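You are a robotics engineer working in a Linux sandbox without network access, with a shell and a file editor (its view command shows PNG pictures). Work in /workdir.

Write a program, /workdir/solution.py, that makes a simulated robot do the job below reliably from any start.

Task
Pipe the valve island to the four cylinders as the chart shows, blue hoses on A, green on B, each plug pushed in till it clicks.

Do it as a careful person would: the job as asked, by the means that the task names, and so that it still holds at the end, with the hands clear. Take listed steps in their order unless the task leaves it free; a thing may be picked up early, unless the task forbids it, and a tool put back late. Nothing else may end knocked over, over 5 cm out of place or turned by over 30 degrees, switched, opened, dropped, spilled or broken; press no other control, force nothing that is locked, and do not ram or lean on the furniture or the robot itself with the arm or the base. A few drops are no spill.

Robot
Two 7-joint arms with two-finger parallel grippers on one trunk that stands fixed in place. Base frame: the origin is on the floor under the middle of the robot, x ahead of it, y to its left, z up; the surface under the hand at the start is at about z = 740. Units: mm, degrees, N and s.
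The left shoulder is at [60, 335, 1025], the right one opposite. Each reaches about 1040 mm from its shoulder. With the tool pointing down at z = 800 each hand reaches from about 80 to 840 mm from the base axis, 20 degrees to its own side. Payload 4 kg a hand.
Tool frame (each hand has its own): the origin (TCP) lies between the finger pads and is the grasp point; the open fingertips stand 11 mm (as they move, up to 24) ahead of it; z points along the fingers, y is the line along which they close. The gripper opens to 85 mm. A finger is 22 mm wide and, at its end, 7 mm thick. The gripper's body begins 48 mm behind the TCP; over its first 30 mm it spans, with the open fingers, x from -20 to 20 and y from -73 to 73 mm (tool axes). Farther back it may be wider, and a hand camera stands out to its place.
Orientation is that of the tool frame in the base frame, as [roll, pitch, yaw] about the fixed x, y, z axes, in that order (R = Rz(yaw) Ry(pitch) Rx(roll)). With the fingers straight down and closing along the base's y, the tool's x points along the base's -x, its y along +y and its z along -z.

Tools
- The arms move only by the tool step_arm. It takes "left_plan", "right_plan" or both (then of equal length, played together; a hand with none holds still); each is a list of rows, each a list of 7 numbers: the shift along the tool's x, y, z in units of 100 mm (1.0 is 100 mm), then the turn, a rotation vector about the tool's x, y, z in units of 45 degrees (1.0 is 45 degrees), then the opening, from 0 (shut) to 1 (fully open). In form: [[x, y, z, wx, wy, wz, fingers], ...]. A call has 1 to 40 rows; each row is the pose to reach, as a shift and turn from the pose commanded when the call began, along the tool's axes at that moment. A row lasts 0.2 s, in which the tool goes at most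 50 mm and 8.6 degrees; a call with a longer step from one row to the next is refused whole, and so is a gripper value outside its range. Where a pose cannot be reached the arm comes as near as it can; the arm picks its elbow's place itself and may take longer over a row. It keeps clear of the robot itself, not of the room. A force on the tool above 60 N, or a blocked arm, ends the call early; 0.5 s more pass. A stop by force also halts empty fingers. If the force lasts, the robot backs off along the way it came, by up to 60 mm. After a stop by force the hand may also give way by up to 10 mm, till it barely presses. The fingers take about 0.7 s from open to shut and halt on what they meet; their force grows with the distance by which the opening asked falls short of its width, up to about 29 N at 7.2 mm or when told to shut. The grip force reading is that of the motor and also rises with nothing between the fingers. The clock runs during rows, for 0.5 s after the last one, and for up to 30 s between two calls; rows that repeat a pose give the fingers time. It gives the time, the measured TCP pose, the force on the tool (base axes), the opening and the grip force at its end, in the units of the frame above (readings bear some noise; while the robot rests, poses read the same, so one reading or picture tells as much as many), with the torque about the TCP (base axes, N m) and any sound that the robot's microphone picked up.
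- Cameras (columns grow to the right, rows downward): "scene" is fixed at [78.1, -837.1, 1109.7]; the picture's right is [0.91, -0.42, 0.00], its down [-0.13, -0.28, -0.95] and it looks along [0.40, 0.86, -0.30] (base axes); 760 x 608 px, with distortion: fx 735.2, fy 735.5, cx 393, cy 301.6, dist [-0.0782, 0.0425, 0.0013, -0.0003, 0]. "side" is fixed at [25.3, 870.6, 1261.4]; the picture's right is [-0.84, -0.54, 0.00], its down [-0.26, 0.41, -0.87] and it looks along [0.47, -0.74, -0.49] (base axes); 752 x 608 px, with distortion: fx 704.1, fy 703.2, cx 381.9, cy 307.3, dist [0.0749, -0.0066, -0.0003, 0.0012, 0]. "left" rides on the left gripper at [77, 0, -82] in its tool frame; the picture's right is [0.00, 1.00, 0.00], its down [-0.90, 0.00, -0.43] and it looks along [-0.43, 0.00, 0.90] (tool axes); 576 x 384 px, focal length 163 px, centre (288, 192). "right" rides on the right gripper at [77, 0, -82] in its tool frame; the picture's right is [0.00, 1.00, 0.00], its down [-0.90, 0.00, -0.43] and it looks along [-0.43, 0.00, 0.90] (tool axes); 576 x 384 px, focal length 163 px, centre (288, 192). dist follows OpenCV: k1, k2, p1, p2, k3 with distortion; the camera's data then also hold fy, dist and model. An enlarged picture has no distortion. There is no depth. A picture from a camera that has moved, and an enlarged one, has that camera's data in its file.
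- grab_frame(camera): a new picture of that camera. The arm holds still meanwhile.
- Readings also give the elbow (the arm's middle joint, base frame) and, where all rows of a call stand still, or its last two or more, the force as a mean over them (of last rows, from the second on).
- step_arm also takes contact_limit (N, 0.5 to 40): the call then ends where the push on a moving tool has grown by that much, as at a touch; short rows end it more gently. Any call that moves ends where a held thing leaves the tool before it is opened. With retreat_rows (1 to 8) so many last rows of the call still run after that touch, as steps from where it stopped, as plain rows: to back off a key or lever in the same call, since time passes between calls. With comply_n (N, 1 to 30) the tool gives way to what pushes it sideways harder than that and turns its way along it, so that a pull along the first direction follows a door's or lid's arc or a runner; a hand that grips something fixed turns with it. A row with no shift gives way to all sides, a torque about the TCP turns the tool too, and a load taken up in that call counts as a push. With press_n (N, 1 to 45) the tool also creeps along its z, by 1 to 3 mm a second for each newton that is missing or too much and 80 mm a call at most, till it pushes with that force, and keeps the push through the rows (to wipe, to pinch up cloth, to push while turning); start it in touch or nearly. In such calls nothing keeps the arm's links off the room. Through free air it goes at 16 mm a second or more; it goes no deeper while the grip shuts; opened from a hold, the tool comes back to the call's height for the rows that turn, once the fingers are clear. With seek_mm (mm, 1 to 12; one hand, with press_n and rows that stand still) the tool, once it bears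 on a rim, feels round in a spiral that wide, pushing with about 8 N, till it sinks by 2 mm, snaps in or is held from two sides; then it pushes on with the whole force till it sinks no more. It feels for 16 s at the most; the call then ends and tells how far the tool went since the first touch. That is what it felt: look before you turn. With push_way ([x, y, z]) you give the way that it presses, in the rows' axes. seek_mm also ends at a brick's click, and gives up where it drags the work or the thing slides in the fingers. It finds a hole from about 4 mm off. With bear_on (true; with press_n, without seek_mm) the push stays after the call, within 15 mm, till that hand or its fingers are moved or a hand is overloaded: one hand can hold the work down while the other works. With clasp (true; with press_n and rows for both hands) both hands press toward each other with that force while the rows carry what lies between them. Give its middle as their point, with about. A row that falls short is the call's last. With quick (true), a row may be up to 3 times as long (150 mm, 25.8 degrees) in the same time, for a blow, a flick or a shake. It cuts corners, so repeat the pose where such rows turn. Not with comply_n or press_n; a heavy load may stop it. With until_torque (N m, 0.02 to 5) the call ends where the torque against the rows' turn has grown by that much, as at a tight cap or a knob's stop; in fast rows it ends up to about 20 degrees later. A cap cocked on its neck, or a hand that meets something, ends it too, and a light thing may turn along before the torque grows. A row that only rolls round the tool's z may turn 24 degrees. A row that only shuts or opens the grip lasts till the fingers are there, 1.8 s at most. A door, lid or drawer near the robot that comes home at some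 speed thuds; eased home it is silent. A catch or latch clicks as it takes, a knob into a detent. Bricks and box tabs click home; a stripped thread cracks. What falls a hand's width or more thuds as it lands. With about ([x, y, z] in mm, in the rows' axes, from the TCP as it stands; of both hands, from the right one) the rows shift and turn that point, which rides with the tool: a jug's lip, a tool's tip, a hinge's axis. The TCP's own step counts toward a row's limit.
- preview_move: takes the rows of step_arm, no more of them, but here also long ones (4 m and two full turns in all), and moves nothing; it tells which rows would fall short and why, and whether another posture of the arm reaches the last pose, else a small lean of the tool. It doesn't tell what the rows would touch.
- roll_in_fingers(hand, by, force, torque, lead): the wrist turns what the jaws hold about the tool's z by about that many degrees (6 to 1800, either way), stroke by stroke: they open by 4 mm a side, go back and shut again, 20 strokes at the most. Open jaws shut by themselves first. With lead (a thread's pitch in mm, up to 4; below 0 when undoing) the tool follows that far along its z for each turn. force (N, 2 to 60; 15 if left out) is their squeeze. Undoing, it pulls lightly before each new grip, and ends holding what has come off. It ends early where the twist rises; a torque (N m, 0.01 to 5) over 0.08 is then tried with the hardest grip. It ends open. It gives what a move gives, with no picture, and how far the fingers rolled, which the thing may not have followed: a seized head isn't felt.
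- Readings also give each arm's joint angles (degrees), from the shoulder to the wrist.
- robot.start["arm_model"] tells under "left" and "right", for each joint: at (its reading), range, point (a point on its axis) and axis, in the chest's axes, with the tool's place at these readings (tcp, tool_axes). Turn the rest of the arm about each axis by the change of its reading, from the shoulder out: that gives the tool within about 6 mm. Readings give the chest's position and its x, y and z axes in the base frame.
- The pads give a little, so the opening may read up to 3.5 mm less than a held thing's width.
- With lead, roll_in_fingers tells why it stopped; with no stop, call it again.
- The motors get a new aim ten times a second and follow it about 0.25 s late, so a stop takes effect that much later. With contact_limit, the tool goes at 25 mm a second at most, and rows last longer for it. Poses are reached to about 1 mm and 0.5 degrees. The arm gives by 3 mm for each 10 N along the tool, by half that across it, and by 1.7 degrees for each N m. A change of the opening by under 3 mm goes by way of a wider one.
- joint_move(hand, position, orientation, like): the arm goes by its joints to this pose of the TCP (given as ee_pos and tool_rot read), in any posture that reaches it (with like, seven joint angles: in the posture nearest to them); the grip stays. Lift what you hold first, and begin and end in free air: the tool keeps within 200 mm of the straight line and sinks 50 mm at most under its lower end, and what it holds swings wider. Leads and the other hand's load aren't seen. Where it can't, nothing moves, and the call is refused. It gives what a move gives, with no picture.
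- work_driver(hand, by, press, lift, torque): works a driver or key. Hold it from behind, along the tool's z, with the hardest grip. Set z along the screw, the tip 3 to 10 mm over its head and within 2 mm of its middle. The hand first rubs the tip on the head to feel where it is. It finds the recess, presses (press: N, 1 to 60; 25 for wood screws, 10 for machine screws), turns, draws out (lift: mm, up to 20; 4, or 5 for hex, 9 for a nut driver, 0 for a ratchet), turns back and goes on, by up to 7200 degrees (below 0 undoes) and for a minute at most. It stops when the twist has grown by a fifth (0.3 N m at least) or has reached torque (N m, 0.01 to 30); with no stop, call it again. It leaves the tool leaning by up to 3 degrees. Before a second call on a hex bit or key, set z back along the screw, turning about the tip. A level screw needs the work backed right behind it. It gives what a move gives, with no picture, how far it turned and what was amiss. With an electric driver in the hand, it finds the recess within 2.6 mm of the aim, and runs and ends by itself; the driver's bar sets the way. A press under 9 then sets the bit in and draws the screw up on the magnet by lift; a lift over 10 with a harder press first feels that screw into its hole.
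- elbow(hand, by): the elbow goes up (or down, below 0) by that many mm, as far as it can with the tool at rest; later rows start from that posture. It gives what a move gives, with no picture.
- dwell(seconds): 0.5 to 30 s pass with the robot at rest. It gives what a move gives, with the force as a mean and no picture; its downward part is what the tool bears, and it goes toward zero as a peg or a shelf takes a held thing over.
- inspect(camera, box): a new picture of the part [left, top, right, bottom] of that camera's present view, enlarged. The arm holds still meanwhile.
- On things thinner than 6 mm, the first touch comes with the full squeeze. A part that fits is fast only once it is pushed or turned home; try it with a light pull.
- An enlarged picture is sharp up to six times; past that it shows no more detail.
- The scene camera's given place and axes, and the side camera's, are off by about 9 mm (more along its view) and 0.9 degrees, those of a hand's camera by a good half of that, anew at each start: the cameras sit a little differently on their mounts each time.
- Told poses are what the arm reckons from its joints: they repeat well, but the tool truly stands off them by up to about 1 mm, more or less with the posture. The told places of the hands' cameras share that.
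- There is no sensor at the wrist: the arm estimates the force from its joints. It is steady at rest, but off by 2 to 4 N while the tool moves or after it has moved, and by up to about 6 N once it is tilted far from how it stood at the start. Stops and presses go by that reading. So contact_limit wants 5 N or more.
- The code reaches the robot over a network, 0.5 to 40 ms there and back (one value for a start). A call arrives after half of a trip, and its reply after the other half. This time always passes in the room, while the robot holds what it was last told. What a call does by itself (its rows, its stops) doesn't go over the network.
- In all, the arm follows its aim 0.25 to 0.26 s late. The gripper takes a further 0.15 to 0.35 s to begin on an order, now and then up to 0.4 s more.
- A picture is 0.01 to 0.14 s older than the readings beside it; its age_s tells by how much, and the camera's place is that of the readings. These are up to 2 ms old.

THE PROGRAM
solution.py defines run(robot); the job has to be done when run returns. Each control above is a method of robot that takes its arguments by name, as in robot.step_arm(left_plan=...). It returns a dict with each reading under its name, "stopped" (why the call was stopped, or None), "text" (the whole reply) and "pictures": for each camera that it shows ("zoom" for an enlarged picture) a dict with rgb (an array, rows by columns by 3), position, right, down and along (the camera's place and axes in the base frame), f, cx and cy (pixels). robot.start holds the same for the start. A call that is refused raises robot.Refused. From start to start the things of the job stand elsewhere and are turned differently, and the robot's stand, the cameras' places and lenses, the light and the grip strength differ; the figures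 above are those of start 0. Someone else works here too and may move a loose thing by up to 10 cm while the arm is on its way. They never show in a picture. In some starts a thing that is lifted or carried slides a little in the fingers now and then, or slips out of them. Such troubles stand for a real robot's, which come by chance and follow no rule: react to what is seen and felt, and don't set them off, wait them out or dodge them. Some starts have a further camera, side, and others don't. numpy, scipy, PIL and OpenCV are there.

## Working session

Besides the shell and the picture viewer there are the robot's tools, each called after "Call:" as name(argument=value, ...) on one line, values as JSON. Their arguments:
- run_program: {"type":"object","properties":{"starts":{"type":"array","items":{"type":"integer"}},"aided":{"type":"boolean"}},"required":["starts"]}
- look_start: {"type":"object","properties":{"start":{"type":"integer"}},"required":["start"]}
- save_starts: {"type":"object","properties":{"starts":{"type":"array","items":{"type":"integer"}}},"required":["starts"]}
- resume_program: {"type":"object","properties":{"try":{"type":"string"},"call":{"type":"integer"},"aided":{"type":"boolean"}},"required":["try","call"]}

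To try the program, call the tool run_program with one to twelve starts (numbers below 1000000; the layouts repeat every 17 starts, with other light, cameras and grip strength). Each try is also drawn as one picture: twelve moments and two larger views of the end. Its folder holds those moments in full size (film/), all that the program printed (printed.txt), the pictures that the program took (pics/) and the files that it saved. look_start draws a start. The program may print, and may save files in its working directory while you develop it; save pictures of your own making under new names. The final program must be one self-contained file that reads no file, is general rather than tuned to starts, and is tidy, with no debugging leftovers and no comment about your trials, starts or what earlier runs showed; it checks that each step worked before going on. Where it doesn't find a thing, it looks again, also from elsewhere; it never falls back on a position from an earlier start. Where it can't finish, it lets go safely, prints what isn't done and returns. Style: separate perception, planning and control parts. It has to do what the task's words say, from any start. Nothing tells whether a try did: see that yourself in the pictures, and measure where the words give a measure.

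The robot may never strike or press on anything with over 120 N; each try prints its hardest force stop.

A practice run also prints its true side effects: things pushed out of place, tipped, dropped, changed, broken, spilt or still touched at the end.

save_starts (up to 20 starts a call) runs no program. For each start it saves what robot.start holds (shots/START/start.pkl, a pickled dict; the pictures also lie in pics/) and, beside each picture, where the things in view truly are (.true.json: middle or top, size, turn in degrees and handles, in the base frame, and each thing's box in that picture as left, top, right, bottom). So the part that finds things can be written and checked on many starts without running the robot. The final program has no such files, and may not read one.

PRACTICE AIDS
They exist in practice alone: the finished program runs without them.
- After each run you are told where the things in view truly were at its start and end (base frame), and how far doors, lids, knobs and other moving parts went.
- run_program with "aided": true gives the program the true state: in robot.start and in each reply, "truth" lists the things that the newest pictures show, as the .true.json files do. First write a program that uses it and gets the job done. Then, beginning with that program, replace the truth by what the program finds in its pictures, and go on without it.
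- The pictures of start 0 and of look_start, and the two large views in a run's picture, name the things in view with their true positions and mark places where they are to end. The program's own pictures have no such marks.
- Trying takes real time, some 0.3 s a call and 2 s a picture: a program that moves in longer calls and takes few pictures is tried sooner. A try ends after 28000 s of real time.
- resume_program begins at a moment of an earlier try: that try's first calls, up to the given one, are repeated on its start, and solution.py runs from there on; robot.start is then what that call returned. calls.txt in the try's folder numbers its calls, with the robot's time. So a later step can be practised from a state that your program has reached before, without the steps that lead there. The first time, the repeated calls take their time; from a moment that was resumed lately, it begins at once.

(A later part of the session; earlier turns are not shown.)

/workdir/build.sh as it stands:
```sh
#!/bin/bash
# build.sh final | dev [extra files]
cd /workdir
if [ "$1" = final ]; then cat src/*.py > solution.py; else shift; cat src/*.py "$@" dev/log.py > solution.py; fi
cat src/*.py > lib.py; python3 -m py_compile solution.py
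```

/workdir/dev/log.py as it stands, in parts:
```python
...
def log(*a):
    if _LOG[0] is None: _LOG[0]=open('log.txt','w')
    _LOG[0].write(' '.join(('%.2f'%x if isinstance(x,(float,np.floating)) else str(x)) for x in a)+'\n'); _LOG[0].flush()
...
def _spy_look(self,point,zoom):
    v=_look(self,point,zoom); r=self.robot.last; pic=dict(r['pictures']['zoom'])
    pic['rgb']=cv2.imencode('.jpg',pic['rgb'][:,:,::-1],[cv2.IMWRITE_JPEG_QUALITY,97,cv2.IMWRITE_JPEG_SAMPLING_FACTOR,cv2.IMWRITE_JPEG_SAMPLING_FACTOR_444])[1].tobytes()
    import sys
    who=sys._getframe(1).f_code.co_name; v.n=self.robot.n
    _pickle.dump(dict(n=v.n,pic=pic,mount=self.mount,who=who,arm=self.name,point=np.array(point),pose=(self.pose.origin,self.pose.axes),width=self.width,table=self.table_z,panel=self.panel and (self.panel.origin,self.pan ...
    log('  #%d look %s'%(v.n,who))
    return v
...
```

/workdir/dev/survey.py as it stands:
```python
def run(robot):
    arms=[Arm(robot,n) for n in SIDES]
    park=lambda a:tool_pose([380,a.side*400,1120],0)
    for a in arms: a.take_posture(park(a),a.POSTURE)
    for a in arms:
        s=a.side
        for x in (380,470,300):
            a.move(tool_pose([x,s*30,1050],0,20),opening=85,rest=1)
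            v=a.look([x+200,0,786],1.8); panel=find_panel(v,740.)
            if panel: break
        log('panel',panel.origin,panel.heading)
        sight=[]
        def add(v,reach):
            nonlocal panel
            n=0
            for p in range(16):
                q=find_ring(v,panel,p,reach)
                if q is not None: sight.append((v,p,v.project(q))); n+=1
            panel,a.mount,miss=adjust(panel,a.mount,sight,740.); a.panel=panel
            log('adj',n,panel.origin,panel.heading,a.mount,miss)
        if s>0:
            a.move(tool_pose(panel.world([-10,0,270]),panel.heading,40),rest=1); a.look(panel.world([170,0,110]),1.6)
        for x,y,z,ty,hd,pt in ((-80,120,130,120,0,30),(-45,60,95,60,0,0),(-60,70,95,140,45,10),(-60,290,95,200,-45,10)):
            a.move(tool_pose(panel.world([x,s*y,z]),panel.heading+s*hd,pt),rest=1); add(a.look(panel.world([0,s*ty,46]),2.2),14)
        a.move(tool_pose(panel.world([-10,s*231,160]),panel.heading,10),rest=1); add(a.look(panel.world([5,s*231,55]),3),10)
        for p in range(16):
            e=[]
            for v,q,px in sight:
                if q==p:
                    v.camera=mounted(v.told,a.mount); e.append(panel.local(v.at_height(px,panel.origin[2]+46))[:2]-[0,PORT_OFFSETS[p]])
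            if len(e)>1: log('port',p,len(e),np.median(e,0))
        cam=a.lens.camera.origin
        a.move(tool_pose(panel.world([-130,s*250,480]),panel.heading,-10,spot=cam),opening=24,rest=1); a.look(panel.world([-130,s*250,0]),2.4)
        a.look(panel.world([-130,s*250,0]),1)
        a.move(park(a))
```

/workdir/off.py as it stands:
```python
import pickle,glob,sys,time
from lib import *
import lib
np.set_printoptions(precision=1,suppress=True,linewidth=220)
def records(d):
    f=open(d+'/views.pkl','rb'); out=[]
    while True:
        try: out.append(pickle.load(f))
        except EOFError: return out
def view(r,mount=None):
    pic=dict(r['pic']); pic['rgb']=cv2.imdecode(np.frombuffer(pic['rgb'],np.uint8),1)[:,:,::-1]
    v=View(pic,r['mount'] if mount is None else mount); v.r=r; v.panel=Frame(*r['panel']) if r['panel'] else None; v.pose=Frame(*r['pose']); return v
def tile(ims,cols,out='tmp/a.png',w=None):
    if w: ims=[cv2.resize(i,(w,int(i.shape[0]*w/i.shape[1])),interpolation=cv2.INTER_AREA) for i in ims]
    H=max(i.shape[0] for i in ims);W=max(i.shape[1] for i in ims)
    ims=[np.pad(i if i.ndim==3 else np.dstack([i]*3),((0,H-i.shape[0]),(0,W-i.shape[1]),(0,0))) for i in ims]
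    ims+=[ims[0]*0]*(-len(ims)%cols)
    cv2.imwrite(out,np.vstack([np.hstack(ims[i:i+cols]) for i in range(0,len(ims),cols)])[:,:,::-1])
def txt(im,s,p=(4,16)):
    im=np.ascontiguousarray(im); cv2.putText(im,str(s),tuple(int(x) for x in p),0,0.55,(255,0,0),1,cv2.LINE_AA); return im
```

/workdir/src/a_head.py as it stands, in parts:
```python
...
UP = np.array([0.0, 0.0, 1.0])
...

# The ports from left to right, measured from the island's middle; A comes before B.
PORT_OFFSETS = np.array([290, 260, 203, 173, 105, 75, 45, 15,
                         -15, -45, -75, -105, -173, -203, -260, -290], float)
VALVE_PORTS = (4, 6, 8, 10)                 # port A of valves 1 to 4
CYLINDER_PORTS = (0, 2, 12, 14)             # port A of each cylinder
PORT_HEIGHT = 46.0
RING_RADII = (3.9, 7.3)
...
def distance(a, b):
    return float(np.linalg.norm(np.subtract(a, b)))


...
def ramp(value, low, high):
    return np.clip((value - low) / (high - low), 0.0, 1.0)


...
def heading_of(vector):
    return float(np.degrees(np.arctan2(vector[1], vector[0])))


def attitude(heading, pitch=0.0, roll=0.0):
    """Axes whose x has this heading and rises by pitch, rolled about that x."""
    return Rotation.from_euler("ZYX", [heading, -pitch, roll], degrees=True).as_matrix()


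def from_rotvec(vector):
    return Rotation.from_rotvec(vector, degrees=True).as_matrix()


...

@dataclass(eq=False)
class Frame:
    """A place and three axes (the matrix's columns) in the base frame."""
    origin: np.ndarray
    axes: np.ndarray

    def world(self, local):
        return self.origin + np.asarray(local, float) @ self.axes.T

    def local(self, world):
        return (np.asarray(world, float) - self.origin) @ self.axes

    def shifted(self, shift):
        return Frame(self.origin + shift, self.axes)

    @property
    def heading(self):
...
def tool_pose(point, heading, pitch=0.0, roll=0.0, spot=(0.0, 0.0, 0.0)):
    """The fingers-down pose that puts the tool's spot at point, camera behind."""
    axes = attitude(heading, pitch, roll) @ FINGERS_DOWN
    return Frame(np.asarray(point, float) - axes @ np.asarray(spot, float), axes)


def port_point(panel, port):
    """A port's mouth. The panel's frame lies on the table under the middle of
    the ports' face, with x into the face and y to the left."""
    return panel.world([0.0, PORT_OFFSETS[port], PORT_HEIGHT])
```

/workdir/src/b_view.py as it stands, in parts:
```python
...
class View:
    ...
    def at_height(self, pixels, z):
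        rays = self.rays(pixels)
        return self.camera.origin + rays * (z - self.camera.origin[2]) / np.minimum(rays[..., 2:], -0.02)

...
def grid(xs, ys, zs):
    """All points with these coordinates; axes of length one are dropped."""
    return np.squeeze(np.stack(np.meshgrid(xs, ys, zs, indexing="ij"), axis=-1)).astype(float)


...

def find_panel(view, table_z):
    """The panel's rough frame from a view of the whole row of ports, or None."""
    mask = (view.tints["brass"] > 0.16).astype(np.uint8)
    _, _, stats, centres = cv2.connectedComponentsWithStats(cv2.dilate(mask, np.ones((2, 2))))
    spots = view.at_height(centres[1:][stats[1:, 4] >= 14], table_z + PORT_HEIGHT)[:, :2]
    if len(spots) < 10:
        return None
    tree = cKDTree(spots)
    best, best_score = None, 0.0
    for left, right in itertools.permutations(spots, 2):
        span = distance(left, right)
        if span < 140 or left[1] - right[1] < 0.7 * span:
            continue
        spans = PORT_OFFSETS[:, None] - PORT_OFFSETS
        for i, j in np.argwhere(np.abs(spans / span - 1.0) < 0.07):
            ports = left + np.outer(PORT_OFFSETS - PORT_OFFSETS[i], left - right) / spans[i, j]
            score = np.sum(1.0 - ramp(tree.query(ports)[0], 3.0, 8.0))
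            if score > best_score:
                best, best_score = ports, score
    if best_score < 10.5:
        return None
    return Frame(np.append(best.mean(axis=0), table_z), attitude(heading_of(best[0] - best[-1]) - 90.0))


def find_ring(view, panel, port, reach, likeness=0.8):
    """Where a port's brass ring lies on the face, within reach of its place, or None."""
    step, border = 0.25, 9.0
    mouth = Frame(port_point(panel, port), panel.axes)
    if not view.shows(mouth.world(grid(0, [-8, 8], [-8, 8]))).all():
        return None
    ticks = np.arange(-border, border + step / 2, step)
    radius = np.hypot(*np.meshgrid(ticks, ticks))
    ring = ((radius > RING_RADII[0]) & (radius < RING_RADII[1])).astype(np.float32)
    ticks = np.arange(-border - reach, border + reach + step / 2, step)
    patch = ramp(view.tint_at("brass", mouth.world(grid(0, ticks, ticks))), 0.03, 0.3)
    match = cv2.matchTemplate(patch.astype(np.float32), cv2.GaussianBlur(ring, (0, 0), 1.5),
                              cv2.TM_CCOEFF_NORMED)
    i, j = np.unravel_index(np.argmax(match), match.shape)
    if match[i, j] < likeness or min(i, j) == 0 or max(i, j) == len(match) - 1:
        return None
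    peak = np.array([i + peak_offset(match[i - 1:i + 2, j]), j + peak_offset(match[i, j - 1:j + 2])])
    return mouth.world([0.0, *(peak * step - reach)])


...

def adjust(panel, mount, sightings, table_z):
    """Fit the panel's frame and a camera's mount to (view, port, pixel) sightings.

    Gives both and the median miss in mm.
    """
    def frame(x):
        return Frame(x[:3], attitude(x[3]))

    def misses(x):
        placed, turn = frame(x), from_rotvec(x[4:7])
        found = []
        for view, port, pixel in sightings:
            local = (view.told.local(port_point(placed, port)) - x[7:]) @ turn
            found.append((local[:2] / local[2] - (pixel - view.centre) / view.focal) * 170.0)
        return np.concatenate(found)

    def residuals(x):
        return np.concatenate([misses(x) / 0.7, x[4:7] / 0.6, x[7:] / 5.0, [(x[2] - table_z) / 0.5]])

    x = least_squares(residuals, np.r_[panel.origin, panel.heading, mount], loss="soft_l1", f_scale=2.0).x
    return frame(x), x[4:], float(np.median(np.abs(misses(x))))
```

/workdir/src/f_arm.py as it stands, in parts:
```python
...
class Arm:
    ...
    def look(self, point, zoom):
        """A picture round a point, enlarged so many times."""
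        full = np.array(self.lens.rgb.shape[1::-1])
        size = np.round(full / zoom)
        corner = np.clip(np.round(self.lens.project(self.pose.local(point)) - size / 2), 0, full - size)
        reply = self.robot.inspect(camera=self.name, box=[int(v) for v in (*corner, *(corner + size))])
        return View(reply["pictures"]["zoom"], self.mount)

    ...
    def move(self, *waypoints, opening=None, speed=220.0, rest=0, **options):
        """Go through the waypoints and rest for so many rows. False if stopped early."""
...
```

View /workdir/tmp/a.png

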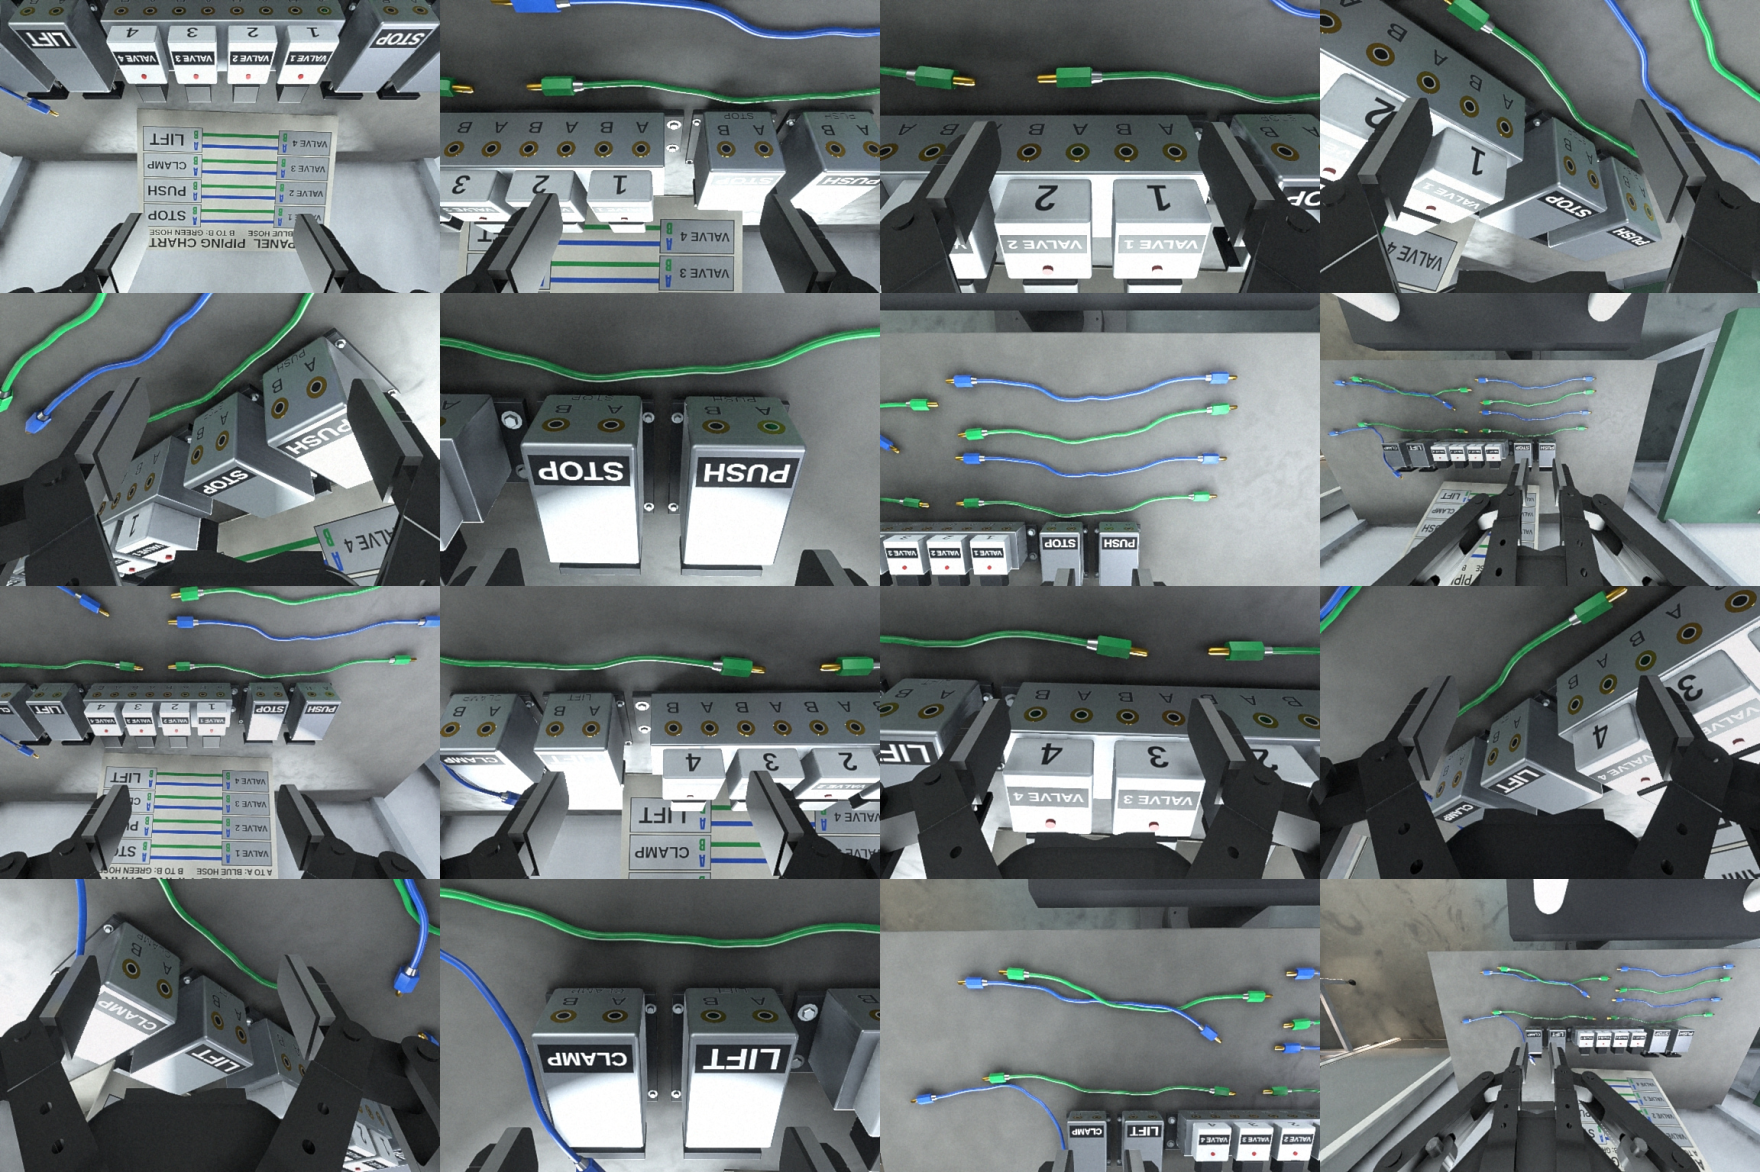

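```bash
cd /workdir; python3 - <<'E'
s=open('src/a_head.py').read()
i=s.index('def port_point')
s=s[:i]+'''@dataclass(eq=False)
class Panel(Frame):
    """The row of ports. Its frame lies on the table under the middle of the
    island's face, with x into the face and y to the left."""
    cylinders: np.ndarray                   # their middles along y, from left to right

    @property
    def offsets(self):
        middles = np.r_[self.cylinders[:2], PORT_PITCH * np.array([3, 1, -1, -3]), self.cylinders[2:]]
        return (middles[:, None] + [PORT_PITCH / 2, -PORT_PITCH / 2]).ravel()

    def mouth(self, port):
        return Frame(self.world([0.0, self.offsets[port], PORT_HEIGHT]), self.axes)


'''
a=s.index('# The ports from left');b=s.index('VALVE_PORTS')
s=s[:a]+'''# Ports are numbered from left to right: two cylinders, four valves, two cylinders,
# each with A before B.
'''+s[b:]
s=s.replace("PORT_HEIGHT = 46.0","PORT_PITCH = 30.0\nPORT_HEIGHT = 46.0")
open('src/a_head.py','w').write(s)
s=open('src/b_view.py').read()
a=s.index('def find_panel');b=s.index('def find_ring')
s=s[:a]+'''def find_panel(view, table_z):
    """The panel, roughly, from a view of the whole row of brass rings, or None."""
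    mask = cv2.dilate((view.tints["brass"] > 0.13).astype(np.uint8), np.ones((3, 3)))
    _, _, stats, centres = cv2.connectedComponentsWithStats(mask)
    spots = view.at_height(centres[1:][stats[1:, 4] >= 20], table_z + PORT_HEIGHT)
    if len(spots) < 14:
        return None
    tree = cKDTree(spots)

    def hits(points):
        return 1.0 - ramp(tree.query(points)[0], 1.0, 9.0)

    best, best_score = None, 0.0
    for left, right in itertools.permutations(spots, 2):
        scale = distance(left, right) / (7 * PORT_PITCH)
        if abs(scale - 1.0) > 0.1 or left[1] - right[1] < 5 * PORT_PITCH:
            continue
        island = np.linspace(left, right, 8)
        if hits(island).sum() < 6.0:
            continue
        row = Frame(island.mean(axis=0), attitude(heading_of(left - right) - 90.0))
        local = row.local(spots)
        local = local[np.abs(local[:, 0]) < 5.0 + 0.02 * np.abs(local[:, 1])]
        slope, offset = np.polyfit(local[:, 1], local[:, 0], 1)
        row = Frame(row.world([offset, 0, 0]), attitude(row.heading - np.degrees(slope)))
        middles, score = [], hits(island).sum()
        for side in (1, -1):
            ys = side * np.arange(150.0, 400.0)
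            pairs = sum(hits(row.world(scale * grid(0, ys + half * PORT_PITCH, 0))) for half in (-0.5, 0.5))
            for _ in range(2):
                if pairs.max() > 1.15:
                    score += pairs.max()
                    middles.append(ys[np.argmax(pairs)])
                    pairs[np.abs(ys - middles[-1]) < 2 * PORT_PITCH] = 0.0
        if len(middles) == 4 and score > best_score:
            best, best_score = Panel(row.origin - PORT_HEIGHT * UP, row.axes, np.sort(middles)[::-1]), score
    return best


'''+s[b:]
s=s.replace("mouth = Frame(port_point(panel, port), panel.axes)","mouth = panel.mouth(port)")
a=s.index('def adjust')
s=s[:a]+'''def adjust(panel, mount, sightings, table_z):
    """Fit the panel and a camera's mount to (view, port, pixel) sightings.

    Gives both and the median miss in mm.
    """
    def placed(x):
        return Panel(x[:3], attitude(x[3]), x[4:8])

    def misses(x):
        trial, turn = placed(x), from_rotvec(x[8:11])
        mouths = trial.world(grid(0, trial.offsets, PORT_HEIGHT))
        found = []
        for view, port, pixel in sightings:
            local = (view.told.local(mouths[port]) - x[11:]) @ turn
            found.append((local[:2] / local[2] - (pixel - view.centre) / view.focal) * 170.0)
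        return np.concatenate(found)

    def residuals(x):
        return np.r_[misses(x) / 0.7, (x[2] - table_z) / 0.5, (x[4:8] - panel.cylinders) / 20.0,
                     x[8:11] / 0.6, x[11:] / 5.0]

    start = np.r_[panel.origin, panel.heading, panel.cylinders, mount]
    x = least_squares(residuals, start, loss="soft_l1", f_scale=2.0).x
    return placed(x), x[8:], float(np.median(np.abs(misses(x))))


'''
open('src/b_view.py','w').write(s)
s=open('dev/survey.py').read()
s=s.replace("for x in (380,470,300):\n            a.move(tool_pose([x,s*30,1050],0,20),opening=85,rest=1)\n            v=a.look([x+200,0,786],1.8)","for x,y in ((400,0),(400,-120),(400,120),(480,0)):\n            if s<0: break\n            a.move(tool_pose([x,y,1030],0,32),opening=85,rest=1)\n            v=a.look([x+170,y,786],1.6)")
s=s.replace("PORT_OFFSETS[p]","panel.offsets[p]").replace("panel.heading,a.mount","panel.heading,panel.cylinders,a.mount")
s=s.replace("log('port',p,len(e),np.median(e,0))","E.append(np.abs(np.median(e,0)).max())").replace("        for p in range(16):\n            e=[]","        E=[]\n        for p in range(16):\n            e=[]").replace("        cam=a.lens","        log('ports',np.array(E))\n        cam=a.lens")
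s=s.replace("        a.look(panel.world([-130,s*250,0]),1)\n","""        T=robot.last['truth']; T=T['things'] if isinstance(T,dict) else T
        for t in sorted([t for t in T if 'plug' in t['name'] and abs(t['centre'][1]-panel.origin[1])<180],key=lambda t:-t['centre'][0])[:3:2]:
            c=np.array(t['centre']); hd=t['yaw']-90*s
            a.move(tool_pose(c+[0,0,200],hd,spot=cam),rest=1); a.look(c,4)
            a.move(tool_pose(c+[0,0,115],hd),rest=1); a.look(c,6)
""").replace("        a.move(park(a))","        if s>0: a.move(park(a))")
open('dev/survey.py','w').write(s)
s=open('dev/log.py').read()
s=s.replace("(self.panel.origin,self.panel.axes)","(self.panel.origin,self.panel.axes,self.panel.cylinders)")
open('dev/log.py','w').write(s)
E
sed -i "s/v.panel=Frame(\*r\['panel'\]) if r\['panel'\] else None/v.panel=Panel(*r['panel']) if r['panel'] and len(r['panel'])>2 else None/" off.py
./build.sh dev dev/survey.py; python3 -c "
from off import *
for d in sorted(glob.glob('runs/005*')):
    p=find_panel(view(records(d)[0]),740.); print(p and (p.origin,p.heading,p.cylinders))"
```

```text
(array([635.5, -13.6, 740. ]), 0.35119132479979204, array([ 275.,  188., -188., -275.]))
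None
(array([675.7,  41.3, 740. ]), 0.5309527047341034, array([ 274.,  187., -187., -274.]))
```

Call:
run_program(starts=[1,2,3,5,6,7,8,9,10,11,12,16], aided=true)

```text
start 1: the program ran to its end; ended at 83 s after 49 calls; force stops 0; side effects: none; picture: runs/007_start1/film.png
truly, at the start (base frame, mm): blue air hose middle [406.0, 288.0, 743.0]; blue hose plug middle [381.0, 473.0, 747.0], turned 4.0 degrees; blue hose plug middle [408.0, 101.0, 747.0], turned 4.0 degrees; green air hose middle [466.0, 250.0, 743.0]; green hose plug middle [454.0, 437.0, 747.0], turned 0.0 degrees; green hose plug middle [452.0, 64.0, 747.0], turned 0.0 degrees; blue air hose middle [497.0, 312.0, 743.0]; blue hose plug middle [484.0, 499.0, 747.0], turned 0.0 degrees; blue hose plug middle [486.0, 126.0, 747.0], turned 0.0 degrees; green air hose middle [565.0, 266.0, 743.0]; green hose plug middle [584.0, 452.0, 747.0], turned -10.0 degrees; green hose plug middle [522.0, 84.0, 747.0], turned -9.0 degrees; blue air hose middle [543.0, -263.0, 743.0]; blue hose plug middle [561.0, -78.0, 747.0], turned -11.0 degrees; blue hose plug middle [497.0, -443.0, 747.0], turned -12.0 degrees; green air hose middle [579.0, -129.0, 743.0]
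truly, at the end (base frame, mm): blue air hose middle [406.0, 288.0, 743.0]; blue hose plug middle [381.0, 473.0, 747.0], turned 4.0 degrees; blue hose plug middle [408.0, 101.0, 747.0], turned 4.0 degrees; green air hose middle [466.0, 250.0, 743.0]; green hose plug middle [454.0, 437.0, 747.0], turned 0.0 degrees; green hose plug middle [452.0, 64.0, 747.0], turned 0.0 degrees; blue air hose middle [497.0, 312.0, 743.0]; blue hose plug middle [484.0, 499.0, 747.0], turned 0.0 degrees; blue hose plug middle [486.0, 126.0, 747.0], turned 0.0 degrees; green air hose middle [565.0, 266.0, 743.0]; green hose plug middle [584.0, 452.0, 747.0], turned -10.0 degrees; green hose plug middle [522.0, 84.0, 747.0], turned -9.0 degrees; blue air hose middle [543.0, -263.0, 743.0]; blue hose plug middle [561.0, -78.0, 747.0], turned -11.0 degrees; blue hose plug middle [497.0, -443.0, 747.0], turned -12.0 degrees; green air hose middle [579.0, -129.0, 743.0]

start 2: the program ran to its end; ended at 83 s after 49 calls; force stops 0; side effects: none; picture: runs/007_start2/film.png
truly, at the start (base frame, mm): blue air hose middle [450.0, 245.0, 743.0]; blue hose plug middle [420.0, 429.0, 747.0], turned 6.0 degrees; blue hose plug middle [456.0, 58.0, 747.0], turned 6.0 degrees; green air hose middle [408.0, 125.0, 743.0]; green hose plug middle [396.0, 311.0, 747.0], turned 0.0 degrees; green hose plug middle [395.0, -62.0, 747.0], turned 0.0 degrees; blue air hose middle [616.0, 267.0, 743.0]; blue hose plug middle [596.0, 453.0, 747.0], turned 0.0 degrees; blue hose plug middle [626.0, 79.0, 747.0], turned 7.0 degrees; green air hose middle [603.0, 229.0, 745.0]; green hose plug middle [669.0, 405.0, 747.0], turned -34.0 degrees; green hose plug middle [571.0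, 45.0, 747.0], turned 6.0 degrees; blue air hose middle [426.0, -137.0, 745.0]; blue hose plug middle [385.0, 46.0, 747.0], turned 11.0 degrees; blue hose plug middle [448.0, -323.0, 747.0], turned 12.0 degrees; green air hose middle [495.0, -259.0, 743.0]
truly, at the end (base frame, mm): blue air hose middle [450.0, 245.0, 743.0]; blue hose plug middle [420.0, 429.0, 747.0], turned 6.0 degrees; blue hose plug middle [456.0, 58.0, 747.0], turned 6.0 degrees; green air hose middle [408.0, 125.0, 743.0]; green hose plug middle [396.0, 311.0, 747.0], turned 0.0 degrees; green hose plug middle [395.0, -62.0, 747.0], turned 0.0 degrees; blue air hose middle [616.0, 267.0, 743.0]; blue hose plug middle [596.0, 453.0, 747.0], turned 0.0 degrees; blue hose plug middle [626.0, 79.0, 747.0], turned 7.0 degrees; green air hose middle [603.0, 229.0, 745.0]; green hose plug middle [669.0, 405.0, 747.0], turned -34.0 degrees; green hose plug middle [571.0, 45.0, 747.0], turned 6.0 degrees; blue air hose middle [426.0, -137.0, 745.0]; blue hose plug middle [385.0, 46.0, 747.0], turned 11.0 degrees; blue hose plug middle [448.0, -323.0, 747.0], turned 12.0 degrees; green air hose middle [495.0, -259.0, 743.0]

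start 3: the program ran to its end; ended at 82 s after 49 calls; force stops 0; side effects: none; picture: runs/007_start3/film.png
truly, at the start (base frame, mm): blue air hose middle [343.0, 209.0, 745.0]; blue hose plug middle [327.0, 392.0, 747.0], turned 6.0 degrees; blue hose plug middle [308.0, 27.0, 747.0], turned -11.0 degrees; green air hose middle [327.0, 111.0, 743.0]; green hose plug middle [289.0, 292.0, 747.0], turned 8.0 degrees; green hose plug middle [319.0, -73.0, 747.0], turned -6.0 degrees; blue air hose middle [406.0, 226.0, 743.0]; blue hose plug middle [372.0, 410.0, 747.0], turned 7.0 degrees; blue hose plug middle [417.0, 39.0, 747.0], turned 7.0 degrees; green air hose middle [465.0, 238.0, 743.0]; green hose plug middle [419.0, 420.0, 747.0], turned 10.0 degrees; green hose plug middle [487.0, 53.0, 747.0], turned 10.0 degrees; blue air hose middle [338.0, -249.0, 743.0]; blue hose plug middle [335.0, -62.0, 747.0], turned -4.0 degrees; blue hose plug middle [318.0, -435.0, 747.0], turned -3.0 degrees; green air hose middle [379.0, -190.0, 743.0]
truly, at the end (base frame, mm): blue air hose middle [343.0, 209.0, 745.0]; blue hose plug middle [327.0, 392.0, 747.0], turned 6.0 degrees; blue hose plug middle [308.0, 27.0, 747.0], turned -11.0 degrees; green air hose middle [327.0, 111.0, 743.0]; green hose plug middle [289.0, 292.0, 747.0], turned 8.0 degrees; green hose plug middle [319.0, -73.0, 747.0], turned -6.0 degrees; blue air hose middle [406.0, 226.0, 743.0]; blue hose plug middle [372.0, 410.0, 747.0], turned 7.0 degrees; blue hose plug middle [417.0, 39.0, 747.0], turned 7.0 degrees; green air hose middle [465.0, 238.0, 743.0]; green hose plug middle [419.0, 420.0, 747.0], turned 10.0 degrees; green hose plug middle [487.0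, 53.0, 747.0], turned 10.0 degrees; blue air hose middle [338.0, -249.0, 743.0]; blue hose plug middle [335.0, -62.0, 747.0], turned -4.0 degrees; blue hose plug middle [318.0, -435.0, 747.0], turned -3.0 degrees; green air hose middle [379.0, -190.0, 743.0]

start 5: the program ran to its end; ended at 81 s after 49 calls; force stops 0; side effects: none; picture: runs/007_start5/film.png
truly, at the start (base frame, mm): blue air hose middle [480.0, 157.0, 743.0]; blue hose plug middle [466.0, 344.0, 747.0], turned 1.0 degrees; blue hose plug middle [470.0, -29.0, 747.0], turned 1.0 degrees; green air hose middle [548.0, 218.0, 743.0]; green hose plug middle [557.0, 402.0, 747.0], turned 0.0 degrees; green hose plug middle [485.0, 46.0, 747.0], turned -21.0 degrees; blue air hose middle [589.0, 153.0, 745.0]; blue hose plug middle [548.0, 331.0, 747.0], turned 20.0 degrees; blue hose plug middle [567.0, -30.0, 747.0], turned -9.0 degrees; green air hose middle [660.0, 218.0, 743.0]; green hose plug middle [660.0, 405.0, 747.0], turned -4.0 degrees; green hose plug middle [636.0, 33.0, 747.0], turned -4.0 degrees; blue air hose middle [502.0, -224.0, 743.0]; blue hose plug middle [518.0, -38.0, 747.0], turned -9.0 degrees; blue hose plug middle [462.0, -407.0, 747.0], turned -9.0 degrees; green air hose middle [546.0, -290.0, 743.0]
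truly, at the end (base frame, mm): blue air hose middle [480.0, 157.0, 743.0]; blue hose plug middle [466.0, 344.0, 747.0], turned 1.0 degrees; blue hose plug middle [470.0, -29.0, 747.0], turned 1.0 degrees; green air hose middle [548.0, 218.0, 743.0]; green hose plug middle [557.0, 402.0, 747.0], turned 0.0 degrees; green hose plug middle [485.0, 46.0, 747.0], turned -21.0 degrees; blue air hose middle [589.0, 153.0, 745.0]; blue hose plug middle [548.0, 331.0, 747.0], turned 20.0 degrees; blue hose plug middle [567.0, -30.0, 747.0], turned -9.0 degrees; green air hose middle [660.0, 218.0, 743.0]; green hose plug middle [660.0, 405.0, 747.0], turned -4.0 degrees; green hose plug middle [636.0, 33.0, 747.0], turned -4.0 degrees; blue air hose middle [502.0, -224.0, 743.0]; blue hose plug middle [518.0, -38.0, 747.0], turned -9.0 degrees; blue hose plug middle [462.0, -407.0, 747.0], turned -9.0 degrees; green air hose middle [546.0, -290.0, 743.0]

start 6: the program ran to its end; ended at 79 s after 51 calls; force stops 0; side effects: none; picture: runs/007_start6/film.png
truly, at the start (base frame, mm): blue air hose middle [284.0, 124.0, 743.0]; blue hose plug middle [270.0, 311.0, 747.0], turned 1.0 degrees; blue hose plug middle [274.0, -62.0, 747.0], turned 1.0 degrees; green air hose middle [342.0, 132.0, 743.0]; green hose plug middle [312.0, 316.0, 747.0], turned 6.0 degrees; green hose plug middle [348.0, -55.0, 747.0], turned 6.0 degrees; blue air hose middle [396.0, 123.0, 743.0]; blue hose plug middle [384.0, 310.0, 747.0], turned 0.0 degrees; blue hose plug middle [384.0, -63.0, 747.0], turned 0.0 degrees; green air hose middle [461.0, 115.0, 743.0]; green hose plug middle [443.0, 301.0, 747.0], turned 2.0 degrees; green hose plug middle [454.0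, -72.0, 747.0], turned 2.0 degrees; blue air hose middle [309.0, -368.0, 745.0]; blue hose plug middle [361.0, -190.0, 747.0], turned -34.0 degrees; blue hose plug middle [283.0, -555.0, 747.0], turned -1.0 degrees; green air hose middle [305.0, -309.0, 745.0]
truly, at the end (base frame, mm): blue air hose middle [284.0, 124.0, 743.0]; blue hose plug middle [270.0, 311.0, 747.0], turned 1.0 degrees; blue hose plug middle [274.0, -62.0, 747.0], turned 1.0 degrees; green air hose middle [342.0, 132.0, 743.0]; green hose plug middle [312.0, 316.0, 747.0], turned 6.0 degrees; green hose plug middle [348.0, -55.0, 747.0], turned 6.0 degrees; blue air hose middle [396.0, 123.0, 743.0]; blue hose plug middle [384.0, 310.0, 747.0], turned 0.0 degrees; blue hose plug middle [384.0, -63.0, 747.0], turned 0.0 degrees; green air hose middle [461.0, 115.0, 743.0]; green hose plug middle [443.0, 301.0, 747.0], turned 2.0 degrees; green hose plug middle [454.0, -72.0, 747.0], turned 2.0 degrees; blue air hose middle [309.0, -368.0, 745.0]; blue hose plug middle [361.0, -190.0, 747.0], turned -34.0 degrees; blue hose plug middle [283.0, -555.0, 747.0], turned -1.0 degrees; green air hose middle [305.0, -309.0, 745.0]

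start 7: the program ran to its end; ended at 80 s after 49 calls; force stops 0; side effects: none; picture: runs/007_start7/film.png
truly, at the start (base frame, mm): blue air hose middle [539.0, 340.0, 743.0]; blue hose plug middle [535.0, 526.0, 747.0], turned -2.0 degrees; blue hose plug middle [519.0, 154.0, 747.0], turned -2.0 degrees; green air hose middle [505.0, 278.0, 743.0]; green hose plug middle [509.0, 464.0, 747.0], turned -5.0 degrees; green hose plug middle [477.0, 93.0, 747.0], turned -5.0 degrees; blue air hose middle [589.0, 249.0, 743.0]; blue hose plug middle [568.0, 435.0, 747.0], turned 3.0 degrees; blue hose plug middle [587.0, 62.0, 747.0], turned 3.0 degrees; green air hose middle [656.0, 301.0, 743.0]; green hose plug middle [652.0, 488.0, 747.0], turned -2.0 degrees; green hose plug middle [636.0, 115.0, 747.0], turned -2.0 degrees; blue air hose middle [504.0, -219.0, 743.0]; blue hose plug middle [488.0, -33.0, 747.0], turned 1.0 degrees; blue hose plug middle [496.0, -406.0, 747.0], turned 1.0 degrees; green air hose middle [595.0, -262.0, 743.0]
truly, at the end (base frame, mm): blue air hose middle [539.0, 340.0, 743.0]; blue hose plug middle [535.0, 526.0, 747.0], turned -2.0 degrees; blue hose plug middle [519.0, 154.0, 747.0], turned -2.0 degrees; green air hose middle [505.0, 278.0, 743.0]; green hose plug middle [509.0, 464.0, 747.0], turned -5.0 degrees; green hose plug middle [477.0, 93.0, 747.0], turned -5.0 degrees; blue air hose middle [589.0, 249.0, 743.0]; blue hose plug middle [568.0, 435.0, 747.0], turned 3.0 degrees; blue hose plug middle [587.0, 62.0, 747.0], turned 3.0 degrees; green air hose middle [656.0, 301.0, 743.0]; green hose plug middle [652.0, 488.0, 747.0], turned -2.0 degrees; green hose plug middle [636.0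, 115.0, 747.0], turned -2.0 degrees; blue air hose middle [504.0, -219.0, 743.0]; blue hose plug middle [488.0, -33.0, 747.0], turned 1.0 degrees; blue hose plug middle [496.0, -406.0, 747.0], turned 1.0 degrees; green air hose middle [595.0, -262.0, 743.0]

start 8: the program ran to its end; ended at 74 s after 49 calls; force stops 0; side effects: none; picture: runs/007_start8/film.png
truly, at the start (base frame, mm): blue air hose middle [330.0, 256.0, 743.0]; blue hose plug middle [292.0, 439.0, 747.0], turned 8.0 degrees; blue hose plug middle [343.0, 69.0, 747.0], turned 8.0 degrees; green air hose middle [446.0, 339.0, 743.0]; green hose plug middle [453.0, 526.0, 747.0], turned -6.0 degrees; green hose plug middle [415.0, 155.0, 747.0], turned -6.0 degrees; blue air hose middle [524.0, 306.0, 743.0]; blue hose plug middle [518.0, 493.0, 747.0], turned -2.0 degrees; blue hose plug middle [506.0, 120.0, 747.0], turned -2.0 degrees; green air hose middle [478.0, 265.0, 743.0]; green hose plug middle [463.0, 451.0, 747.0], turned 2.0 degrees; green hose plug middle [468.0, 78.0, 747.0], turned 1.0 degrees; blue air hose middle [350.0, -219.0, 743.0]; blue hose plug middle [354.0, -32.0, 747.0], turned -5.0 degrees; blue hose plug middle [322.0, -404.0, 747.0], turned -5.0 degrees; green air hose middle [409.0, -153.0, 743.0]
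truly, at the end (base frame, mm): blue air hose middle [330.0, 256.0, 743.0]; blue hose plug middle [292.0, 439.0, 747.0], turned 8.0 degrees; blue hose plug middle [343.0, 69.0, 747.0], turned 8.0 degrees; green air hose middle [446.0, 339.0, 743.0]; green hose plug middle [453.0, 526.0, 747.0], turned -6.0 degrees; green hose plug middle [415.0, 155.0, 747.0], turned -6.0 degrees; blue air hose middle [524.0, 306.0, 743.0]; blue hose plug middle [518.0, 493.0, 747.0], turned -2.0 degrees; blue hose plug middle [506.0, 120.0, 747.0], turned -2.0 degrees; green air hose middle [478.0, 265.0, 743.0]; green hose plug middle [463.0, 451.0, 747.0], turned 2.0 degrees; green hose plug middle [468.0, 78.0, 747.0], turned 1.0 degrees; blue air hose middle [350.0, -219.0, 743.0]; blue hose plug middle [354.0, -32.0, 747.0], turned -5.0 degrees; blue hose plug middle [322.0, -404.0, 747.0], turned -5.0 degrees; green air hose middle [409.0, -153.0, 743.0]

start 9: the program ran to its end; ended at 81 s after 49 calls; force stops 0; side effects: none; picture: runs/007_start9/film.png
truly, at the start (base frame, mm): blue air hose middle [444.0, 383.0, 743.0]; blue hose plug middle [451.0, 568.0, 747.0], turned 1.0 degrees; blue hose plug middle [411.0, 200.0, 747.0], turned -1.0 degrees; green air hose middle [466.0, 312.0, 745.0]; green hose plug middle [412.0, 485.0, 747.0], turned 22.0 degrees; green hose plug middle [443.0, 134.0, 747.0], turned -14.0 degrees; blue air hose middle [574.0, 372.0, 747.0]; blue hose plug middle [566.0, 560.0, 747.0], turned -1.0 degrees; blue hose plug middle [568.0, 183.0, 747.0], turned 7.0 degrees; green air hose middle [553.0, 312.0, 743.0]; green hose plug middle [536.0, 499.0, 747.0], turned -5.0 degrees; green hose plug middle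 [565.0, 125.0, 747.0], turned 8.0 degrees; blue air hose middle [458.0, -202.0, 743.0]; blue hose plug middle [427.0, -18.0, 747.0], turned 6.0 degrees; blue hose plug middle [466.0, -389.0, 747.0], turned 6.0 degrees; green air hose middle [389.0, -127.0, 743.0]
truly, at the end (base frame, mm): blue air hose middle [444.0, 383.0, 743.0]; blue hose plug middle [451.0, 568.0, 747.0], turned 1.0 degrees; blue hose plug middle [411.0, 200.0, 747.0], turned -1.0 degrees; green air hose middle [466.0, 312.0, 745.0]; green hose plug middle [412.0, 485.0, 747.0], turned 22.0 degrees; green hose plug middle [443.0, 134.0, 747.0], turned -14.0 degrees; blue air hose middle [574.0, 372.0, 747.0]; blue hose plug middle [566.0, 560.0, 747.0], turned -1.0 degrees; blue hose plug middle [568.0, 183.0, 747.0], turned 7.0 degrees; green air hose middle [553.0, 312.0, 743.0]; green hose plug middle [536.0, 499.0, 747.0], turned -5.0 degrees; green hose plug middle [565.0, 125.0, 747.0], turned 8.0 degrees; blue air hose middle [458.0, -202.0, 743.0]; blue hose plug middle [427.0, -18.0, 747.0], turned 6.0 degrees; blue hose plug middle [466.0, -389.0, 747.0], turned 6.0 degrees; green air hose middle [389.0, -127.0, 743.0]

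start 10: the program ran to its end; ended at 81 s after 49 calls; force stops 0; side effects: none; picture: runs/007_start10/film.png
truly, at the start (base frame, mm): blue air hose middle [493.0, 184.0, 745.0]; blue hose plug middle [559.0, 359.0, 747.0], turned -34.0 degrees; blue hose plug middle [440.0, 3.0, 747.0], turned -10.0 degrees; green air hose middle [497.0, 249.0, 743.0]; green hose plug middle [449.0, 428.0, 747.0], turned 7.0 degrees; green hose plug middle [523.0, 64.0, 747.0], turned 10.0 degrees; blue air hose middle [575.0, 293.0, 743.0]; blue hose plug middle [557.0, 479.0, 747.0], turned 2.0 degrees; blue hose plug middle [568.0, 106.0, 747.0], turned 2.0 degrees; green air hose middle [673.0, 315.0, 743.0]; green hose plug middle [656.0, 501.0, 747.0], turned 2.0 degrees; green hose plug middle [666.0, 128.0, 747.0], turned 2.0 degrees; blue air hose middle [501.0, -124.0, 744.0]; blue hose plug middle [479.0, 61.0, 747.0], turned 3.0 degrees; blue hose plug middle [500.0, -311.0, 747.0], turned 3.0 degrees; green air hose middle [515.0, -198.0, 743.0]
truly, at the end (base frame, mm): blue air hose middle [493.0, 184.0, 745.0]; blue hose plug middle [559.0, 359.0, 747.0], turned -34.0 degrees; blue hose plug middle [440.0, 3.0, 747.0], turned -10.0 degrees; green air hose middle [497.0, 249.0, 743.0]; green hose plug middle [449.0, 428.0, 747.0], turned 7.0 degrees; green hose plug middle [523.0, 64.0, 747.0], turned 10.0 degrees; blue air hose middle [575.0, 293.0, 743.0]; blue hose plug middle [557.0, 479.0, 747.0], turned 2.0 degrees; blue hose plug middle [568.0, 106.0, 747.0], turned 2.0 degrees; green air hose middle [673.0, 315.0, 743.0]; green hose plug middle [656.0, 501.0, 747.0], turned 2.0 degrees; green hose plug middle [666.0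, 128.0, 747.0], turned 2.0 degrees; blue air hose middle [501.0, -124.0, 744.0]; blue hose plug middle [479.0, 61.0, 747.0], turned 3.0 degrees; blue hose plug middle [500.0, -311.0, 747.0], turned 3.0 degrees; green air hose middle [515.0, -198.0, 743.0]

start 11: the program ran to its end; ended at 34 s after 12 calls; force stops 0; side effects: none; picture: runs/007_start11/film.png
truly, at the start (base frame, mm): blue air hose middle [434.0, 324.0, 745.0]; blue hose plug middle [401.0, 509.0, 747.0], turned -1.0 degrees; blue hose plug middle [468.0, 139.0, 747.0], turned 15.0 degrees; green air hose middle [317.0, 277.0, 743.0]; green hose plug middle [265.0, 457.0, 747.0], turned 12.0 degrees; green hose plug middle [345.0, 93.0, 747.0], turned 12.0 degrees; blue air hose middle [390.0, 303.0, 743.0]; blue hose plug middle [363.0, 488.0, 747.0], turned 4.0 degrees; blue hose plug middle [392.0, 116.0, 747.0], turned 4.0 degrees; green air hose middle [452.0, 261.0, 743.0]; green hose plug middle [488.0, 444.0, 747.0], turned -24.0 degrees; green hose plug middle [430.0, 74.0, 747.0], turned 2.0 degrees; blue air hose middle [291.0, -177.0, 745.0]; blue hose plug middle [218.0, -11.0, 747.0], turned 28.0 degrees; blue hose plug middle [292.0, -358.0, 747.0], turned -6.0 degrees; green air hose middle [274.0, -83.0, 743.0]
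truly, at the end (base frame, mm): blue air hose middle [434.0, 324.0, 745.0]; blue hose plug middle [401.0, 509.0, 747.0], turned -1.0 degrees; blue hose plug middle [468.0, 139.0, 747.0], turned 15.0 degrees; green air hose middle [317.0, 277.0, 743.0]; green hose plug middle [265.0, 457.0, 747.0], turned 12.0 degrees; green hose plug middle [345.0, 93.0, 747.0], turned 12.0 degrees; blue air hose middle [390.0, 303.0, 743.0]; blue hose plug middle [363.0, 488.0, 747.0], turned 4.0 degrees; blue hose plug middle [392.0, 116.0, 747.0], turned 4.0 degrees; green air hose middle [452.0, 261.0, 743.0]; green hose plug middle [488.0, 444.0, 747.0], turned -24.0 degrees; green hose plug middle [430.0, 74.0, 747.0], turned 2.0 degrees; blue air hose middle [291.0, -177.0, 745.0]; blue hose plug middle [218.0, -11.0, 747.0], turned 28.0 degrees; blue hose plug middle [292.0, -358.0, 747.0], turned -6.0 degrees; green air hose middle [274.0, -83.0, 743.0]
DEV CRASH Traceback (most recent call last):
  File "solution.py", line 469, in run
    try: _run(Spy(robot))
         ~~~~^^^^^^^^^^^^
  File "solution.py", line 403, in run
    log('panel',panel.origin,panel.heading)
                ^^^^^^^^^^^^
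AttributeError: 'NoneType' object has no attribute 'origin'

start 12: the program ran to its end; ended at 31 s after 10 calls; force stops 0; side effects: none; picture: runs/007_start12/film.png
truly, at the start (base frame, mm): blue air hose middle [423.0, 202.0, 743.0]; blue hose plug middle [400.0, 388.0, 747.0], turned 3.0 degrees; blue hose plug middle [422.0, 15.0, 747.0], turned 3.0 degrees; green air hose middle [616.0, 164.0, 743.0]; green hose plug middle [596.0, 351.0, 747.0], turned -1.0 degrees; green hose plug middle [617.0, -23.0, 747.0], turned 1.0 degrees; blue air hose middle [520.0, 255.0, 743.0]; blue hose plug middle [521.0, 442.0, 747.0], turned -4.0 degrees; blue hose plug middle [495.0, 70.0, 747.0], turned -4.0 degrees; green air hose middle [624.0, 243.0, 745.0]; green hose plug middle [619.0, 430.0, 747.0], turned -1.0 degrees; green hose plug middle [594.0, 60.0, 747.0], turned -8.0 degrees; blue air hose middle [457.0, -231.0, 743.0]; blue hose plug middle [433.0, -46.0, 747.0], turned 4.0 degrees; blue hose plug middle [458.0, -418.0, 747.0], turned 4.0 degrees; green air hose middle [529.0, -249.0, 743.0]
truly, at the end (base frame, mm): blue air hose middle [423.0, 202.0, 743.0]; blue hose plug middle [400.0, 388.0, 747.0], turned 3.0 degrees; blue hose plug middle [422.0, 15.0, 747.0], turned 3.0 degrees; green air hose middle [616.0, 164.0, 743.0]; green hose plug middle [596.0, 351.0, 747.0], turned -1.0 degrees; green hose plug middle [617.0, -23.0, 747.0], turned 1.0 degrees; blue air hose middle [520.0, 255.0, 743.0]; blue hose plug middle [521.0, 442.0, 747.0], turned -4.0 degrees; blue hose plug middle [495.0, 70.0, 747.0], turned -4.0 degrees; green air hose middle [624.0, 243.0, 745.0]; green hose plug middle [619.0, 430.0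, 747.0], turned -1.0 degrees; green hose plug middle [594.0, 60.0, 747.0], turned -8.0 degrees; blue air hose middle [457.0, -231.0, 743.0]; blue hose plug middle [433.0, -46.0, 747.0], turned 4.0 degrees; blue hose plug middle [458.0, -418.0, 747.0], turned 4.0 degrees; green air hose middle [529.0, -249.0, 743.0]
DEV CRASH ne 288, in residuals
    return np.r_[misses(x) / 0.7, (x[2] - table_z) / 0.5, (x[4:8] - panel.cylinders) / 20.0,
                 ~~~~~~^^^
  File "solution.py", line 285, in misses
    return np.concatenate(found)
           ~~~~~~~~~~~~~~^^^^^^^
ValueError: need at least one array to concatenate

start 16: the program ran to its end; ended at 74 s after 49 calls; force stops 0; side effects: none; picture: runs/007_start16/film.png
truly, at the start (base frame, mm): blue air hose middle [374.0, 238.0, 743.0]; blue hose plug middle [387.0, 424.0, 747.0], turned -8.0 degrees; blue hose plug middle [338.0, 54.0, 747.0], turned -8.0 degrees; green air hose middle [572.0, 360.0, 747.0]; green hose plug middle [562.0, 546.0, 747.0], turned 5.0 degrees; green hose plug middle [540.0, 177.0, 748.0], turned -2.0 degrees; blue air hose middle [512.0, 327.0, 743.0]; blue hose plug middle [512.0, 514.0, 747.0], turned -4.0 degrees; blue hose plug middle [488.0, 142.0, 747.0], turned -4.0 degrees; green air hose middle [567.0, 259.0, 743.0]; green hose plug middle [543.0, 443.0, 747.0], turned -3.0 degrees; green hose plug middle [565.0, 73.0, 747.0], turned -1.0 degrees; blue air hose middle [383.0, -197.0, 743.0]; blue hose plug middle [345.0, -14.0, 747.0], turned 8.0 degrees; blue hose plug middle [398.0, -384.0, 747.0], turned 8.0 degrees; green air hose middle [427.0, -173.0, 743.0]
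truly, at the end (base frame, mm): blue air hose middle [374.0, 238.0, 743.0]; blue hose plug middle [387.0, 424.0, 747.0], turned -8.0 degrees; blue hose plug middle [338.0, 54.0, 747.0], turned -8.0 degrees; green air hose middle [572.0, 360.0, 747.0]; green hose plug middle [562.0, 546.0, 747.0], turned 5.0 degrees; green hose plug middle [540.0, 177.0, 748.0], turned -2.0 degrees; blue air hose middle [512.0, 327.0, 743.0]; blue hose plug middle [512.0, 514.0, 747.0], turned -4.0 degrees; blue hose plug middle [488.0, 142.0, 747.0], turned -4.0 degrees; green air hose middle [567.0, 259.0, 743.0]; green hose plug middle [543.0, 443.0, 747.0], turned -3.0 degrees; green hose plug middle [565.0, 73.0, 747.0], turned -1.0 degrees; blue air hose middle [383.0, -197.0, 743.0]; blue hose plug middle [345.0, -14.0, 747.0], turned 8.0 degrees; blue hose plug middle [398.0, -384.0, 747.0], turned 8.0 degrees; green air hose middle [427.0, -173.0, 743.0]
```

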